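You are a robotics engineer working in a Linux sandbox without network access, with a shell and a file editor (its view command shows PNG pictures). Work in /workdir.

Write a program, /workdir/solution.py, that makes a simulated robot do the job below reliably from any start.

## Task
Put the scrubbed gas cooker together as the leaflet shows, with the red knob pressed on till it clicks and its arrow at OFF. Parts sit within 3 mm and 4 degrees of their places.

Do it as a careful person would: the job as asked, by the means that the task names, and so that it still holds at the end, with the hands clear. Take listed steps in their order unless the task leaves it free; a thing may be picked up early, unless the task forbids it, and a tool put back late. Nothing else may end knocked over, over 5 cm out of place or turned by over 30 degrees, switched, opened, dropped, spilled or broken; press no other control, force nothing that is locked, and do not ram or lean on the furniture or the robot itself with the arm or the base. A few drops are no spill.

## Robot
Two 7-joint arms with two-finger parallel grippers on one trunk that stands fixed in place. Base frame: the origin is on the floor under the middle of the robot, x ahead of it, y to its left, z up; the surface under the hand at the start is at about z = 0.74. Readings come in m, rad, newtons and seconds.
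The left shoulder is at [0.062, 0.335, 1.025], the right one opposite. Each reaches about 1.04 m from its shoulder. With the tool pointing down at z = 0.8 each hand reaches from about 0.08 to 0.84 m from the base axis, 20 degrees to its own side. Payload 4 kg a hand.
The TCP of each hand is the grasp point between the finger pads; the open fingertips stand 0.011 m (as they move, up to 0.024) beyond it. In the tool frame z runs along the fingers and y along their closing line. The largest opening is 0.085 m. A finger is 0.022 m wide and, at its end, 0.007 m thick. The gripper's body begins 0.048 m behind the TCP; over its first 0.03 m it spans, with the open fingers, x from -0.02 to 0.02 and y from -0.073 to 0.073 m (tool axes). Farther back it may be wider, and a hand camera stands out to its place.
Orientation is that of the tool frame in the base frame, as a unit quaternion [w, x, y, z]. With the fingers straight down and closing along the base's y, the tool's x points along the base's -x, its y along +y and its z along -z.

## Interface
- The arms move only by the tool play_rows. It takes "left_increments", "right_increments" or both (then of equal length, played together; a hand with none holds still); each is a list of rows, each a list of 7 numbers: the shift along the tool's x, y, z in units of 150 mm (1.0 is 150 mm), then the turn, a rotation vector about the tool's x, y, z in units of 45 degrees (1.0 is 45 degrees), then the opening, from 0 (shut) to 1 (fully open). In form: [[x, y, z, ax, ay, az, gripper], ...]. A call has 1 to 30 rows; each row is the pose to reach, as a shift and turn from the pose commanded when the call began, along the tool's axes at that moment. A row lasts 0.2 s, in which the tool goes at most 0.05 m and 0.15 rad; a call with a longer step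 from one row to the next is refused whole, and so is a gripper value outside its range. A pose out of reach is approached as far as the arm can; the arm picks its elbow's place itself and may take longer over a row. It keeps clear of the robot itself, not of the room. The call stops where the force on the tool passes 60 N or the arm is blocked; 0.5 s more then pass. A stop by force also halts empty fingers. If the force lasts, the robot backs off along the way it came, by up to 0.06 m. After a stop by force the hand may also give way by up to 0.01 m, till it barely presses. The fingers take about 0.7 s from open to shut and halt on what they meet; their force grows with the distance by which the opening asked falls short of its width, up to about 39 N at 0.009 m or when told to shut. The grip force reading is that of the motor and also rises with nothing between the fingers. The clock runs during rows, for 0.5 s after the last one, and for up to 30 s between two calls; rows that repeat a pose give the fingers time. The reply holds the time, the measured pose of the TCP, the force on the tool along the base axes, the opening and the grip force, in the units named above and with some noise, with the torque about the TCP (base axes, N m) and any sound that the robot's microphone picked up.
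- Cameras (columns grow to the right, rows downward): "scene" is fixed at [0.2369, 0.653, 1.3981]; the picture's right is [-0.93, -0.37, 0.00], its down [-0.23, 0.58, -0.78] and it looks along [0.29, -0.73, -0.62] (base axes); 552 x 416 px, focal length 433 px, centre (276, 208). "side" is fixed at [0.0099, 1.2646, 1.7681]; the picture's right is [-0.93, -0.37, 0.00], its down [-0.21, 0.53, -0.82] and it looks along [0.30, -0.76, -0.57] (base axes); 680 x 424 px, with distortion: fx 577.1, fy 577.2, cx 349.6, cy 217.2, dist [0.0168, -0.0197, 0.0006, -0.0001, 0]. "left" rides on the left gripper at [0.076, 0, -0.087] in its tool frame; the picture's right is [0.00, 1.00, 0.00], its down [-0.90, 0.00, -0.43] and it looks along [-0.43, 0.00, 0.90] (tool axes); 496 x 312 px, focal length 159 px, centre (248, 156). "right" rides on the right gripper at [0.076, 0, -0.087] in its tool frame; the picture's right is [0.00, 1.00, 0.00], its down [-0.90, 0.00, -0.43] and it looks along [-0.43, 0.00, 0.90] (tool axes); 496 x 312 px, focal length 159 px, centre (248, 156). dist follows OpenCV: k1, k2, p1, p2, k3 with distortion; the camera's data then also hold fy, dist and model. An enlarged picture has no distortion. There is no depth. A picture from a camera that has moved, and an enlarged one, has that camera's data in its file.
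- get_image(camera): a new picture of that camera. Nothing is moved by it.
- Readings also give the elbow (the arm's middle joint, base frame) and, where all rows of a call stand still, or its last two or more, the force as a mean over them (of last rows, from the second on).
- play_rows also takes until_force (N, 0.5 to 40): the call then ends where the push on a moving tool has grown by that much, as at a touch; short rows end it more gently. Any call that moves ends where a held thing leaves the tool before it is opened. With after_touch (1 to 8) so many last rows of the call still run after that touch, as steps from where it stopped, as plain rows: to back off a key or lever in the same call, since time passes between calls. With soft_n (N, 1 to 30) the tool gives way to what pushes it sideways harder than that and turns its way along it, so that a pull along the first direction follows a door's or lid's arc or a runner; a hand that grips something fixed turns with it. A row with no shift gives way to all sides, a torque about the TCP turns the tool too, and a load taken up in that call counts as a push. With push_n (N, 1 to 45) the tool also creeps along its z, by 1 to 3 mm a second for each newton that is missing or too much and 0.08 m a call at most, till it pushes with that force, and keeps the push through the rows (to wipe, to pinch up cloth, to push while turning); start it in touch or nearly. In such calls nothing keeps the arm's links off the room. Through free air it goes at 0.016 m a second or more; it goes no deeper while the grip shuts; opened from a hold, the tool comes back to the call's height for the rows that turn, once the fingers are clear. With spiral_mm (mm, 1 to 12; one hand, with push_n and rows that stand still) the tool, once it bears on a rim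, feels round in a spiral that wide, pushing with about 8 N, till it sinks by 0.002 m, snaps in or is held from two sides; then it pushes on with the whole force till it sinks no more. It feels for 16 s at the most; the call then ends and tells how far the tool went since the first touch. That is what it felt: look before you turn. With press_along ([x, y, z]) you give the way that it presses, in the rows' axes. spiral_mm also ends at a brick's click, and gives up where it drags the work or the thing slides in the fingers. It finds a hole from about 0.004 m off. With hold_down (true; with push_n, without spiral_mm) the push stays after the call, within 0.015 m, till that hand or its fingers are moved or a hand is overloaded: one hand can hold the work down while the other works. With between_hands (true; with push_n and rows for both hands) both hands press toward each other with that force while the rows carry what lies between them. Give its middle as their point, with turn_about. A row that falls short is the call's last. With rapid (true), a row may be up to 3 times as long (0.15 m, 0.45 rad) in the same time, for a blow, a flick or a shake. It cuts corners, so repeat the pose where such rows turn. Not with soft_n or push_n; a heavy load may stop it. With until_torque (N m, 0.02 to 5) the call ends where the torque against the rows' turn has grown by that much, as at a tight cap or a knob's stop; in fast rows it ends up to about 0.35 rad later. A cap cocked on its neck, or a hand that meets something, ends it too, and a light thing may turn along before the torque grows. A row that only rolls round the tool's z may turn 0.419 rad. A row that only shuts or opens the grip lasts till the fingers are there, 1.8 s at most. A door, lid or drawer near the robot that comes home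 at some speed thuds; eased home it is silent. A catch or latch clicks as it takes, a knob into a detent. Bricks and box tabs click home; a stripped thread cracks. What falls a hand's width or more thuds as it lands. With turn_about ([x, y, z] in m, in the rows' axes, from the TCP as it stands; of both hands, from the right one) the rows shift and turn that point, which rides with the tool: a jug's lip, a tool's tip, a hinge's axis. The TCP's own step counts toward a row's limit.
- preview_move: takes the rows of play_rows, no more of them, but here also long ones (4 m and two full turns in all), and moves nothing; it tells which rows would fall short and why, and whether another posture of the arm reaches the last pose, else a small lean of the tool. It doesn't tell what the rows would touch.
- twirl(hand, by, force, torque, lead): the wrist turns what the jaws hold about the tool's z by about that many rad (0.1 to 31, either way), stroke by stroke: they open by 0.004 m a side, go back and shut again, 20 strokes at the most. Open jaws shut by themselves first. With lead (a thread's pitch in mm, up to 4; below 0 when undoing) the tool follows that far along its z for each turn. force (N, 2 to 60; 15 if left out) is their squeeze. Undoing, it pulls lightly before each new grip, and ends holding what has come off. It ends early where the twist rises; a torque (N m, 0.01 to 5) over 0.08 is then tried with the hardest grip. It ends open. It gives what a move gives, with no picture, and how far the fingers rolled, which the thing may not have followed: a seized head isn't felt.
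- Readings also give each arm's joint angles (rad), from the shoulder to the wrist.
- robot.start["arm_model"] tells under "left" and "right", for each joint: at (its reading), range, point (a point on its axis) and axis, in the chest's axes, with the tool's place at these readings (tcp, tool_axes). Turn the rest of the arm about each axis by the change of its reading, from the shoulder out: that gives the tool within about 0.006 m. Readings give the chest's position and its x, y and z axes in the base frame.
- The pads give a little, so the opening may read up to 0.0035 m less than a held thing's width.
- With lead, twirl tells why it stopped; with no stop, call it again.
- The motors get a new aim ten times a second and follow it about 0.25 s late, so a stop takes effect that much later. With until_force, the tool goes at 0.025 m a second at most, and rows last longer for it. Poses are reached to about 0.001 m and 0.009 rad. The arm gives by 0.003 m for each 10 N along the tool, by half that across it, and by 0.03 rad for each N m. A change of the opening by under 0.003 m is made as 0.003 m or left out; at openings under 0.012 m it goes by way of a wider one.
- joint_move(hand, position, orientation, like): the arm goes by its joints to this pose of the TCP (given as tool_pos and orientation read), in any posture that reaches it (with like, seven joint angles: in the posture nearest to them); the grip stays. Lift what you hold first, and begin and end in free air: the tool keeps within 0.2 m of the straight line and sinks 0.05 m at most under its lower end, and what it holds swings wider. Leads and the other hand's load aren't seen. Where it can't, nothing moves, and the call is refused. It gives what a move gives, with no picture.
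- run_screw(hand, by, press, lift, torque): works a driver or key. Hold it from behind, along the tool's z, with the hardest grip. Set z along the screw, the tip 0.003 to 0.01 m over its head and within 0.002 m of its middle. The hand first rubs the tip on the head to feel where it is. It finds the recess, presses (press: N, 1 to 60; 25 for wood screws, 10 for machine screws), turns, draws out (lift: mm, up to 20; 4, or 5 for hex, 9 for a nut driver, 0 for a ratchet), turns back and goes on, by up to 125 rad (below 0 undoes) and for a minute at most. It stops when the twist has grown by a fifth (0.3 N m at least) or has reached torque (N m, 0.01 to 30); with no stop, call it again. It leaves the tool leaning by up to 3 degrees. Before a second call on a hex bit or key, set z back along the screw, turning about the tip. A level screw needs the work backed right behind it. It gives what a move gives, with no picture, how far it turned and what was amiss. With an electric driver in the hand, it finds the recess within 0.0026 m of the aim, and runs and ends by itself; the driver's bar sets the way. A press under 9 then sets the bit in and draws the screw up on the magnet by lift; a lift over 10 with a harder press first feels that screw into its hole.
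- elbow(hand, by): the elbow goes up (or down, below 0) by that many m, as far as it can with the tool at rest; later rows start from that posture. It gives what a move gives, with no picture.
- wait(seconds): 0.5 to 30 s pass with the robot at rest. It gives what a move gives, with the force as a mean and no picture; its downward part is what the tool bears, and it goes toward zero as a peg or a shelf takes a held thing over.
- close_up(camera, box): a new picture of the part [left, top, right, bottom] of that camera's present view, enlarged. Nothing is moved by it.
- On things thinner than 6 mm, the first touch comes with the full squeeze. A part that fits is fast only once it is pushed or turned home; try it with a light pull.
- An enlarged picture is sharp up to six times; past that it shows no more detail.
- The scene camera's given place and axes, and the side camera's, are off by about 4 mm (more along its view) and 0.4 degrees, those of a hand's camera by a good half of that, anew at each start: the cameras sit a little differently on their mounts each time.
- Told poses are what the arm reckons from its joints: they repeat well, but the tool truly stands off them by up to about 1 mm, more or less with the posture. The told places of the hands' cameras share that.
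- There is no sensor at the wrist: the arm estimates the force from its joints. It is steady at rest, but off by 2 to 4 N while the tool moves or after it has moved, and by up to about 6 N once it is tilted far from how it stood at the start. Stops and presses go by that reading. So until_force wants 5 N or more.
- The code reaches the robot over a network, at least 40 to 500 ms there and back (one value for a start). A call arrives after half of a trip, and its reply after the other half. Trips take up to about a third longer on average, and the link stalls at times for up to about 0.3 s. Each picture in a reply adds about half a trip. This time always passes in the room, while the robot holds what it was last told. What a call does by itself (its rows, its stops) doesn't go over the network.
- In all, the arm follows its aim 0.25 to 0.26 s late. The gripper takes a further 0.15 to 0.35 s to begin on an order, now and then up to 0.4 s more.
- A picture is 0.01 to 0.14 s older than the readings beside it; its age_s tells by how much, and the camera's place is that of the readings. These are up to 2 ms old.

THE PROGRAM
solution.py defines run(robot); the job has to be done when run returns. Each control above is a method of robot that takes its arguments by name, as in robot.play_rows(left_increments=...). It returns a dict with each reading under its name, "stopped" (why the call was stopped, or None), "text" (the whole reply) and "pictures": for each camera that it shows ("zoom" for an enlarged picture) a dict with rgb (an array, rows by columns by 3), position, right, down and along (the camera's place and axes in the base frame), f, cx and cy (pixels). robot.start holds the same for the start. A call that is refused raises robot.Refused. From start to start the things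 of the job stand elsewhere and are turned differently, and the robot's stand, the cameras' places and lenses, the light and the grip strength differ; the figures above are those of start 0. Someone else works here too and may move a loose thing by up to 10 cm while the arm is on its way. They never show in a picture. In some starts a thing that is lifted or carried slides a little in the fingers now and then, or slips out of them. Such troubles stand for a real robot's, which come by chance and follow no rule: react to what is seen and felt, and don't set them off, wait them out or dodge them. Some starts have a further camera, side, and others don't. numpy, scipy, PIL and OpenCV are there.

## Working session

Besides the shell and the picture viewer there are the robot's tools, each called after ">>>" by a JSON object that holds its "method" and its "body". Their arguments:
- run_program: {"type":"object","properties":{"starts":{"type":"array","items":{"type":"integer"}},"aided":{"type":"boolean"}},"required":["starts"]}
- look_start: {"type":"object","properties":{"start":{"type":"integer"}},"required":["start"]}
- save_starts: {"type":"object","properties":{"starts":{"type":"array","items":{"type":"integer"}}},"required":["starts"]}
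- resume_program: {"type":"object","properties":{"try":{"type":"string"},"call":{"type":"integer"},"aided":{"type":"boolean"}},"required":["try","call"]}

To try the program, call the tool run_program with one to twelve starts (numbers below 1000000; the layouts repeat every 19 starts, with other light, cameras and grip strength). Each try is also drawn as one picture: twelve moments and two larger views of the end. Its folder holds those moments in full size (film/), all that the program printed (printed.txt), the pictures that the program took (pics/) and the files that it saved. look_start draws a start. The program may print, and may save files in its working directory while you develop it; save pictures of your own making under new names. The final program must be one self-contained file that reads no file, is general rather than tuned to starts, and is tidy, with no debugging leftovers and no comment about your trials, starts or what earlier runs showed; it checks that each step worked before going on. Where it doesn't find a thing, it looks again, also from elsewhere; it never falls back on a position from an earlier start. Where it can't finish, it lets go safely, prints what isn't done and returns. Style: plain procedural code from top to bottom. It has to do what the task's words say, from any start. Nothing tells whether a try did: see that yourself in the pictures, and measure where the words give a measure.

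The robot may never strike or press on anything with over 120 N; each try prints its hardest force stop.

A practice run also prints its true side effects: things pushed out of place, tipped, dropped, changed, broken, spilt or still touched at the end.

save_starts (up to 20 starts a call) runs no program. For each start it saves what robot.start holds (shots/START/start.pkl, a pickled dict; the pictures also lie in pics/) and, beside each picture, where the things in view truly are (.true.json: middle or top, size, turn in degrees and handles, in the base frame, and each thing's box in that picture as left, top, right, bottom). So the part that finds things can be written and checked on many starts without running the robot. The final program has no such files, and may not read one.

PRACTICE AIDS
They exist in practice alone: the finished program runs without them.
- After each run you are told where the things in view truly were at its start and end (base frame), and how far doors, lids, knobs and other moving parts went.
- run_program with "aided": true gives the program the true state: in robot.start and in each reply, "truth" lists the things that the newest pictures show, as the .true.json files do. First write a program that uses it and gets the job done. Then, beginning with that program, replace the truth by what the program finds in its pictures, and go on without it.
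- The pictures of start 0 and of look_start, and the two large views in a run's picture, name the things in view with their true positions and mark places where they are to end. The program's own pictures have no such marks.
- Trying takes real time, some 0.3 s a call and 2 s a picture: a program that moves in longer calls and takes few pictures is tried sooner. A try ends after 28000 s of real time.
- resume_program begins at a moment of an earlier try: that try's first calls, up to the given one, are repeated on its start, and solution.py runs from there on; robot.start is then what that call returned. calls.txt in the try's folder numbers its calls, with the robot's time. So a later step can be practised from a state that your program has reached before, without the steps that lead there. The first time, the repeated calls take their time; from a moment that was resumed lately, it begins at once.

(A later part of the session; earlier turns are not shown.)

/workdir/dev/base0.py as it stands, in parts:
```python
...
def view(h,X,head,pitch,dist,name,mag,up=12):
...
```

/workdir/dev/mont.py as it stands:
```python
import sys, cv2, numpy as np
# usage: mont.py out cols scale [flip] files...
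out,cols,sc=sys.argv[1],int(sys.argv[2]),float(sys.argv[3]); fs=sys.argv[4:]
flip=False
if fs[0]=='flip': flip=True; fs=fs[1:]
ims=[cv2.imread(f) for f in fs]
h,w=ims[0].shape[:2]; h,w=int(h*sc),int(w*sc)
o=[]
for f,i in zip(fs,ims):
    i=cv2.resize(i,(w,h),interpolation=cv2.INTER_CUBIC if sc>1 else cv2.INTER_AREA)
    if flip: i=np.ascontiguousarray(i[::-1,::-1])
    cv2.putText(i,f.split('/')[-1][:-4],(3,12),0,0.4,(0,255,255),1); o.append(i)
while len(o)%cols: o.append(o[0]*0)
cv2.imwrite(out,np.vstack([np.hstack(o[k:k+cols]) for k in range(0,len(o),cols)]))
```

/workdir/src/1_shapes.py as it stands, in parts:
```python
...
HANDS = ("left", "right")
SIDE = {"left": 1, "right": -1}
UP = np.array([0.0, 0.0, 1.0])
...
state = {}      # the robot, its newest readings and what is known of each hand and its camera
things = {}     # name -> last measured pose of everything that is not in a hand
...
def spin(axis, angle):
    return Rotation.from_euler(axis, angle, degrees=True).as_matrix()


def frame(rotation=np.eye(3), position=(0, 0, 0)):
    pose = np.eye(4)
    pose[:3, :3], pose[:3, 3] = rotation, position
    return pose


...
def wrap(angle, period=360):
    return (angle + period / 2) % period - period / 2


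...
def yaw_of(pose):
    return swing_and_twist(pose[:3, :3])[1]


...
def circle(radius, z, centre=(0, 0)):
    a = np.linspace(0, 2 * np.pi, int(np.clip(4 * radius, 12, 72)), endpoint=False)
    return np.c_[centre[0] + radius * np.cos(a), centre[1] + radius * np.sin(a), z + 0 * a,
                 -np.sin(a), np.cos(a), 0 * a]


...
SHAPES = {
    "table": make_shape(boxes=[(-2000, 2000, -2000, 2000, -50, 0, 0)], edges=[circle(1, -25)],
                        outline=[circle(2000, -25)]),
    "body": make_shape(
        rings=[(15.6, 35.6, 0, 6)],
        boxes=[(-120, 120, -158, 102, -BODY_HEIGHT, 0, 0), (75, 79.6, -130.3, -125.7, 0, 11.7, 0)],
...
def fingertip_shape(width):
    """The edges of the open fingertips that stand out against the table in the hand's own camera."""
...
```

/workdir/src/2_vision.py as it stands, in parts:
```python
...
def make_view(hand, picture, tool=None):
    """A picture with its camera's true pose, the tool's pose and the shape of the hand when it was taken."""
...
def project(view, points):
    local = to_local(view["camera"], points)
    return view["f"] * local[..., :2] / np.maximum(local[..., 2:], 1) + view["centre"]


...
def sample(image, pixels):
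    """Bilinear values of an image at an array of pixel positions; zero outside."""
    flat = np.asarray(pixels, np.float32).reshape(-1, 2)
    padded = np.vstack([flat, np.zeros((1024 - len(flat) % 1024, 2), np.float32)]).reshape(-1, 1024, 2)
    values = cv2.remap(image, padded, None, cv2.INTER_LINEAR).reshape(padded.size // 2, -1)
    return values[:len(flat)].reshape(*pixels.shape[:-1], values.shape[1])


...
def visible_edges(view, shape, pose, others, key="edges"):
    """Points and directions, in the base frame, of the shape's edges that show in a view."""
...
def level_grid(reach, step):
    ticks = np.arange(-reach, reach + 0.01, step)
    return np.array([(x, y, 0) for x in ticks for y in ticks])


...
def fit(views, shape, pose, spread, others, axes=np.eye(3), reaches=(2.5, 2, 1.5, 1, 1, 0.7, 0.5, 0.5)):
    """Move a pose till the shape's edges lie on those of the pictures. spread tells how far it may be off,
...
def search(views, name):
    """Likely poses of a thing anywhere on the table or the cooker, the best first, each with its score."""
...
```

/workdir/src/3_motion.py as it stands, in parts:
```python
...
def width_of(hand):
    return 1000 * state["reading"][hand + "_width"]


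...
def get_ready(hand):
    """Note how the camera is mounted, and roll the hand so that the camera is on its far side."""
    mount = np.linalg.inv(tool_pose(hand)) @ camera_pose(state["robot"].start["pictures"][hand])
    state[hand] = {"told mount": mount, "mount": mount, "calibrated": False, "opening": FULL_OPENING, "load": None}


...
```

View /workdir/start0/pics/000_scene.png

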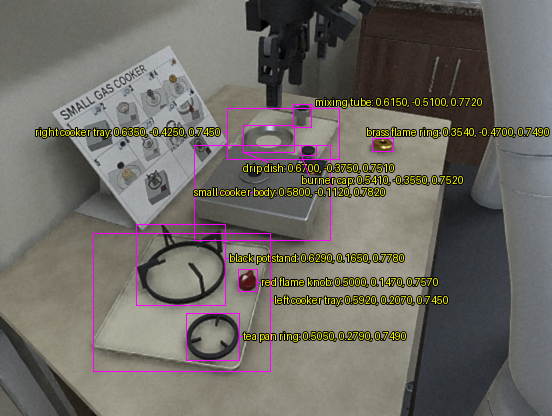

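```bash
cd /workdir && ls runs/008_start3 runs/008_start3/pics && python3 dev/mont.py dev/m.png 2 1.5 runs/008_start3/pics/*left*.png runs/008_start3/pics/*right*.png runs/008_start3/pics/*zoom*.png; python3 - <<'E'
import pickle
s,o=pickle.load(open('runs/008_start3/survey.pkl','rb'))
print(s.keys())
print(o[0][2])
E
```

```text
runs/008_start3:
calls.txt
film
film.png
pics
printed.txt
solution.py
survey.pkl

runs/008_start3/pics:
000_left.json
000_left.png
000_right.json
000_right.png
000_scene.json
000_scene.png
000_side.json
000_side.png
006_left.json
006_left.png
007_zoom.json
007_zoom.png
011_right.json
011_right.png
012_zoom.json
012_zoom.png
dict_keys(['stopped', 'text', 'time', 'left_tool_pos', 'left_orientation', 'left_wrist_force', 'left_ft_torque', 'left_width', 'left_finger_force', 'left_joint angles', 'left_elbow', 'right_tool_pos', 'right_orientation', 'right_wrist_force', 'right_ft_torque', 'right_width', 'right_finger_force', 'right_joint angles', 'right_elbow', 'chest position', 'chest axes', 'truth', 'pictures', 'arm_model'])
[{'name': 'small cooker body', 'centre': [0.694, 0.035, 0.782], 'size': [0.24, 0.283, 0.084], 'yaw': -94.0, 'tilt': 0, 'foot_top_z': [0.74, 0.824]}, {'name': 'drip dish', 'centre': [0.77, -0.225, 0.751], 'size': [0.148, 0.148, 0.014], 'yaw': -90.0, 'tilt': 0, 'foot_top_z': [0.744, 0.758]}, {'name': 'mixing tube', 'centre': [0.715, -0.36, 0.772], 'size': [0.056, 0.056, 0.057], 'yaw': -90.0, 'tilt': 0, 'foot_top_z': [0.744, 0.801]}, {'name': 'brass flame ring', 'centre': [0.536, -0.224, 0.749], 'size': [0.058, 0.058, 0.019], 'yaw': -85.0, 'tilt': 0, 'foot_top_z': [0.74, 0.759]}, {'name': 'burner cap', 'centre': [0.641, -0.205, 0.752], 'size': [0.04, 0.04, 0.017], 'yaw': -90.0, 'tilt': 0, 'foot_top_z': [0.744, 0.761]}, {'name': 'black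 pot stand', 'centre': [0.743, 0.322, 0.778], 'size': [0.162, 0.162, 0.068], 'yaw': -80.0, 'tilt': 0, 'foot_top_z': [0.744, 0.812]}, {'name': 'tea pan ring', 'centre': [0.623, 0.439, 0.749], 'size': [0.09, 0.09, 0.01], 'yaw': -80.0, 'tilt': 0, 'foot_top_z': [0.744, 0.754]}, {'name': 'red flame knob', 'centre': [0.613, 0.307, 0.757], 'size': [0.036, 0.035, 0.026], 'yaw': -10.0, 'tilt': 0, 'foot_top_z': [0.744, 0.77]}, {'name': 'left cooker tray', 'centre': [0.707, 0.364, 0.745], 'size': [0.29, 0.26, 0.011], 'yaw': -80.0, 'tilt': 0, 'foot_top_z': [0.74, 0.751]}]
```

View /workdir/dev/m.png

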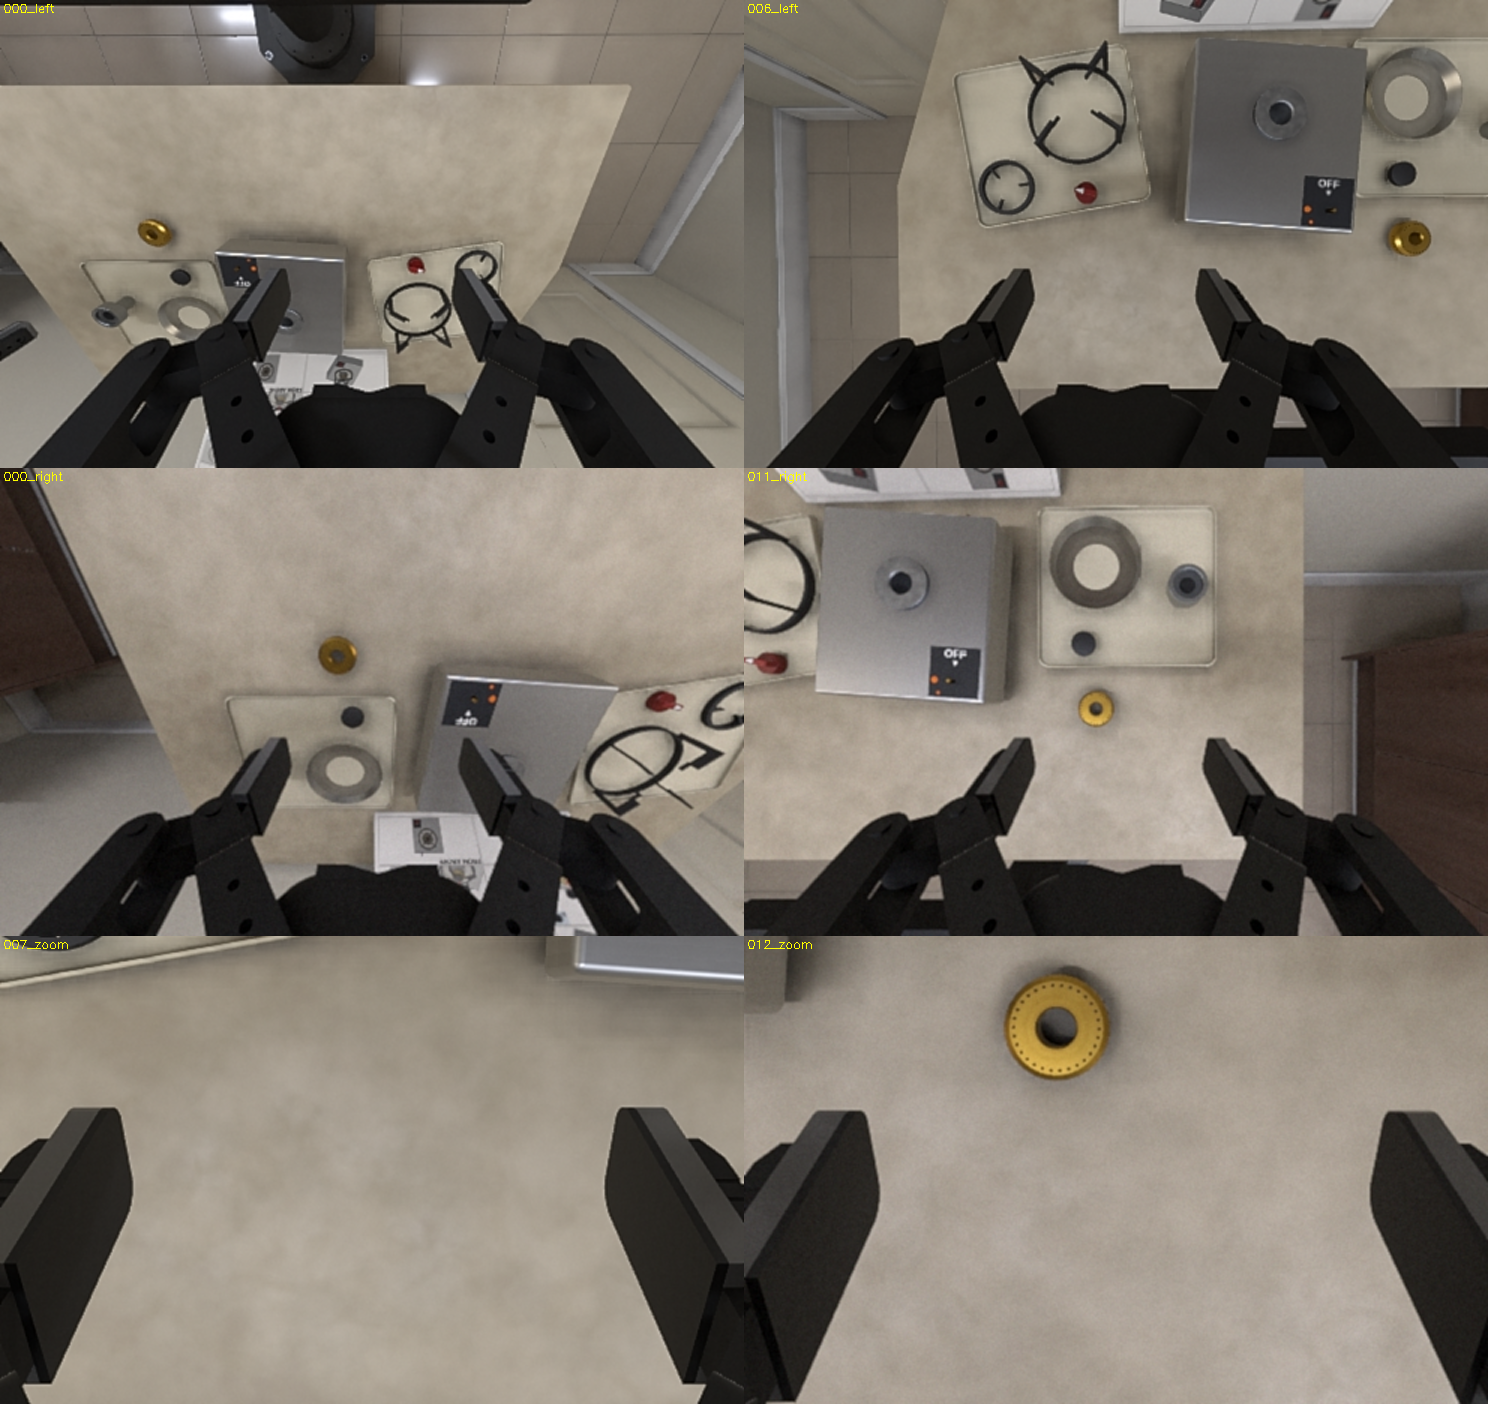

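```bash
cd /workdir && cat > dev/lib.py <<'E'
import pickle,time,types,sys,os
for f in ['1_shapes','2_vision','3_motion']:
    exec(compile(open('/workdir/src/'+f+'.py').read(),f,'exec'))
exec(compile(open('/workdir/src/8_devlib.py').read(),'devlib','exec'))
E
cat > src/8_devlib.py <<'E'
TN={'body':'small cooker body','drip dish':'drip dish','mixing tube':'mixing tube','brass flame ring':'brass flame ring','burner cap':'burner cap','pot stand':'black pot stand','tea pan ring':'tea pan ring','red knob':'red flame knob'}
HH={'drip dish':7,'mixing tube':28.3,'brass flame ring':9.5,'burner cap':8.3,'pot stand':34,'tea pan ring':5,'red knob':13}
def true_pose(truth,name):
    for t in truth:
        if t['name']==TN[name]:
            c=1000*np.array(t['centre']);R=spin('z',t['yaw'])
            if name=='body': return frame(R,c+R@np.array([0,17.5,30]))
            return frame(R,c-UP*HH[name])
def overlay(view,items,scale=2,others={}):
    im=((view['image']/100)**2*255).clip(0,255).astype(np.uint8)[...,::-1]
    im=cv2.resize(im,None,fx=scale,fy=scale,interpolation=cv2.INTER_CUBIC)
    for k,(shape,pose) in enumerate(items):
        shape=SHAPES[shape] if isinstance(shape,str) else shape
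        p,_=visible_edges(view,shape,pose,others)
        for u in (project(view,p)+.5)*scale-.5:
            cv2.circle(im,(int(round(u[0]*8)),int(round(u[1]*8))),6,[(0,255,0),(255,0,255),(0,255,255)][k%3],-1,cv2.LINE_AA,3)
    return im
def sheet(ims,cols,path):
    ims=list(ims)
    while len(ims)%cols: ims.append(ims[0]*0)
    cv2.imwrite(path,np.vstack([np.hstack(ims[k:k+cols]) for k in range(0,len(ims),cols)]))
E
cat > dev/t_search.py <<'E'
exec(open('/workdir/dev/lib.py').read())
np.set_printoptions(precision=2,suppress=True,linewidth=200)
ims=[]
for s in [3,6,11,16,17]:
    st,out=pickle.load(open(f'/workdir/runs/008_start{s}/survey.pkl','rb'))
    state.update(robot=types.SimpleNamespace(start=st),reading=st); things.clear(); things['table']=frame(position=(0,0,740))
    for h in HANDS: get_ready(h)
    views=[];truth=[]
    for h,pic,tr,rd in out[1::2]:
        state['reading']=rd
        v=make_view(h,pic); sh=fingertip_shape(width_of(h))
        F,q=fit([v],sh,v['tool'],(2.5,2.5,2.5,.2,.2,.2),{},axes=v['tool'][:3,:3],reaches=(5,4,3,2,1,.7,.5,.5))
        D=np.linalg.inv(v['tool'])@F
        print(s,h,D[:3,3],Rotation.from_matrix(D[:3,:3]).as_rotvec(degrees=True),round(q,2))
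        state[h]['mount']=np.linalg.inv(F)@v['camera']
        ims.append(overlay(v,[(sh,F)],1))
    for h,pic,tr,rd in out[0::2]:
        state['reading']=rd
        v=make_view(h,pic); views.append(v); truth+=tr
        pts=level_grid(150,10)+(520,SIDE[h]*300,740)
        state[h]['table colour']=np.median(sample(v['image'],project(v,pts)),axis=0)
    for n in TN:
        t=time.time(); r=search(views,n); T=true_pose(truth,n)
        if n=='body': things[n]=r[0][1]
        print('  ',n,'%.1fs'%(time.time()-t),[round(float(a),2) for a,_ in r[:3]],r[0][1][:3,3]-T[:3,3],round(wrap(yaw_of(r[0][1])-yaw_of(T),SHAPES[n]['period'] or 1e-9),1))
sheet(ims,3,'/workdir/dev/m.png')
E
python3 dev/t_search.py
```

```text
3 left [-0.53 -0.53  2.62] [-0.03  0.01  0.03] 1.0
3 right [ 2.43  1.46 -1.25] [-0.06  0.    0.08] 1.0
   body 14.2s [0.57, 0.37, 0.32] [-0.57  0.86 -3.39] -0.6
   drip dish 0.8s [0.66, 0.35, 0.3] [ 0.38 -0.11 -1.28] -0.0
   mixing tube 0.5s [0.6, 0.41, 0.39] [ 2.82 -2.07 -5.18] -0.0
   brass flame ring 0.2s [0.68, 0.32, 0.07] [-0.15 -1.49  2.03] 0.0
   burner cap 0.4s [0.79, 0.59, 0.32] [ 0.01 -0.16 -4.54] -0.0
   pot stand 0.7s [0.62, 0.1, 0.05] [ 0.99  1.08 -2.  ] 0.2
   tea pan ring 0.6s [0.57, 0.19, 0.16] [ 0.37  1.68 -4.34] 0.4
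   red knob 0.7s [0.56, 0.08, 0.04] [ 1.36  1.78 -4.02] -6.1
6 left [0.7  3.5  2.19] [ 0.03 -0.01 -0.06] 1.0
6 right [1.03 0.67 1.1 ] [ 0.06 -0.   -0.05] 1.0
   body 11.9s [0.57, 0.47, 0.31] [-2.17  0.68 -4.61] -0.2
   drip dish 0.8s [0.64, 0.41, 0.31] [-1.24 -1.18 -2.67] -0.0
   mixing tube 0.5s [0.55, 0.39, 0.36] [ 0.16 -4.06 -5.22] -0.0
   brass flame ring 0.2s [0.32, 0.0, 0.0] [7.26 2.51 2.6 ] -0.0
   burner cap 0.3s [0.8, 0.63, 0.61] [-1.18 -1.89 -5.21] 0.0
   pot stand 0.7s [0.51, 0.17, 0.13] [ 1.18  0.51 -3.02] -0.4
   tea pan ring 0.6s [0.56, 0.21, 0.0] [ 0.54  2.02 -6.77] -0.7
   red knob 0.7s [0.44, 0.08, 0.07] [ 0.58  0.83 -3.84] -2.1
11 left [-3.2   0.53  3.27] [ 0.1  0.  -0.1] 1.0
11 right [-0.32 -1.88 -0.76] [ 0.04 -0.   -0.  ] 0.99
   body 12.4s [0.59, 0.32, 0.28] [-2.11  0.28 -1.07] -0.1
   drip dish 0.8s [0.66, 0.48, 0.43] [-0.12 -2.18 -1.75] -0.0
   mixing tube 0.5s [0.57, 0.42, 0.4] [ 1.63 -4.69 -4.88] 0.0
   brass flame ring 0.2s [0.6, 0.17, 0.0] [-1.36 -2.74 -3.  ] -0.0
   burner cap 0.3s [0.8, 0.61, 0.33] [-0.14 -2.37 -5.13] 0.0
   pot stand 0.7s [0.59, 0.1, 0.08] [ 0.51 -0.47 -2.61] -0.6
   tea pan ring 0.6s [0.65, 0.27, 0.0] [-0.3   0.59 -4.42] -1.0
   red knob 0.7s [0.54, 0.14, 0.09] [-0.1  -1.11 -3.84] -7.8
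16 left [-0.69 -2.48  1.85] [ 0.03  0.01 -0.02] 1.0
16 right [-4.12  0.6   1.97] [-0.03  0.    0.05] 1.0
   body 11.9s [0.59, 0.28, 0.2] [-1.8   0.25 -1.13] 1.1
   drip dish 0.7s [0.65, 0.43, 0.41] [ 0.84  0.16 -1.59] 0.0
   mixing tube 0.5s [0.59, 0.4, 0.35] [ 0.98 -1.06 -3.  ] -0.0
   brass flame ring 0.1s [0.62, 0.22, 0.14] [-0.7  -0.29 -1.47] 0.0
   burner cap 0.3s [0.79, 0.57, 0.31] [ 0.1   1.14 -2.87] 0.0
   pot stand 0.7s [0.66, 0.08, 0.0] [-0.44 -1.28 -2.81] -0.4
   tea pan ring 0.5s [0.62, 0.19, 0.0] [-0.91 -0.23 -4.41] -0.4
   red knob 0.6s [0.56, 0.06, 0.04] [ 0.18 -0.87 -3.66] -0.9
17 left [ 0.08 -1.01  0.3 ] [0.01 0.   0.  ] 1.0
17 right [-1.33 -0.82 -2.11] [ 0.08 -0.   -0.09] 1.0
   body 10.7s [0.58, 0.27, 0.18] [ 4.6   0.76 -2.94] 0.1
   drip dish 0.7s [0.63, 0.38, 0.31] [ 4.66 -1.15 -2.59] -0.0
   mixing tube 0.4s [0.59, 0.44, 0.37] [ 6.58 -4.12 -3.92] 0.0
   brass flame ring 0.1s [0.61, 0.1, 0.01] [ 1.22 -0.28  1.7 ] -0.0
   burner cap 0.3s [0.81, 0.61, 0.26] [ 2.89 -1.01 -4.61] -0.0
   pot stand 0.6s [0.62, 0.09, 0.0] [ 0.92 -2.32 -2.06] -0.5
   tea pan ring 0.5s [0.6, 0.13, 0.0] [ 0.96 -0.68 -4.68] -1.7
   red knob 0.6s [0.52, 0.04, 0.03] [ 0.11 -1.32 -3.75] -6.3
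```

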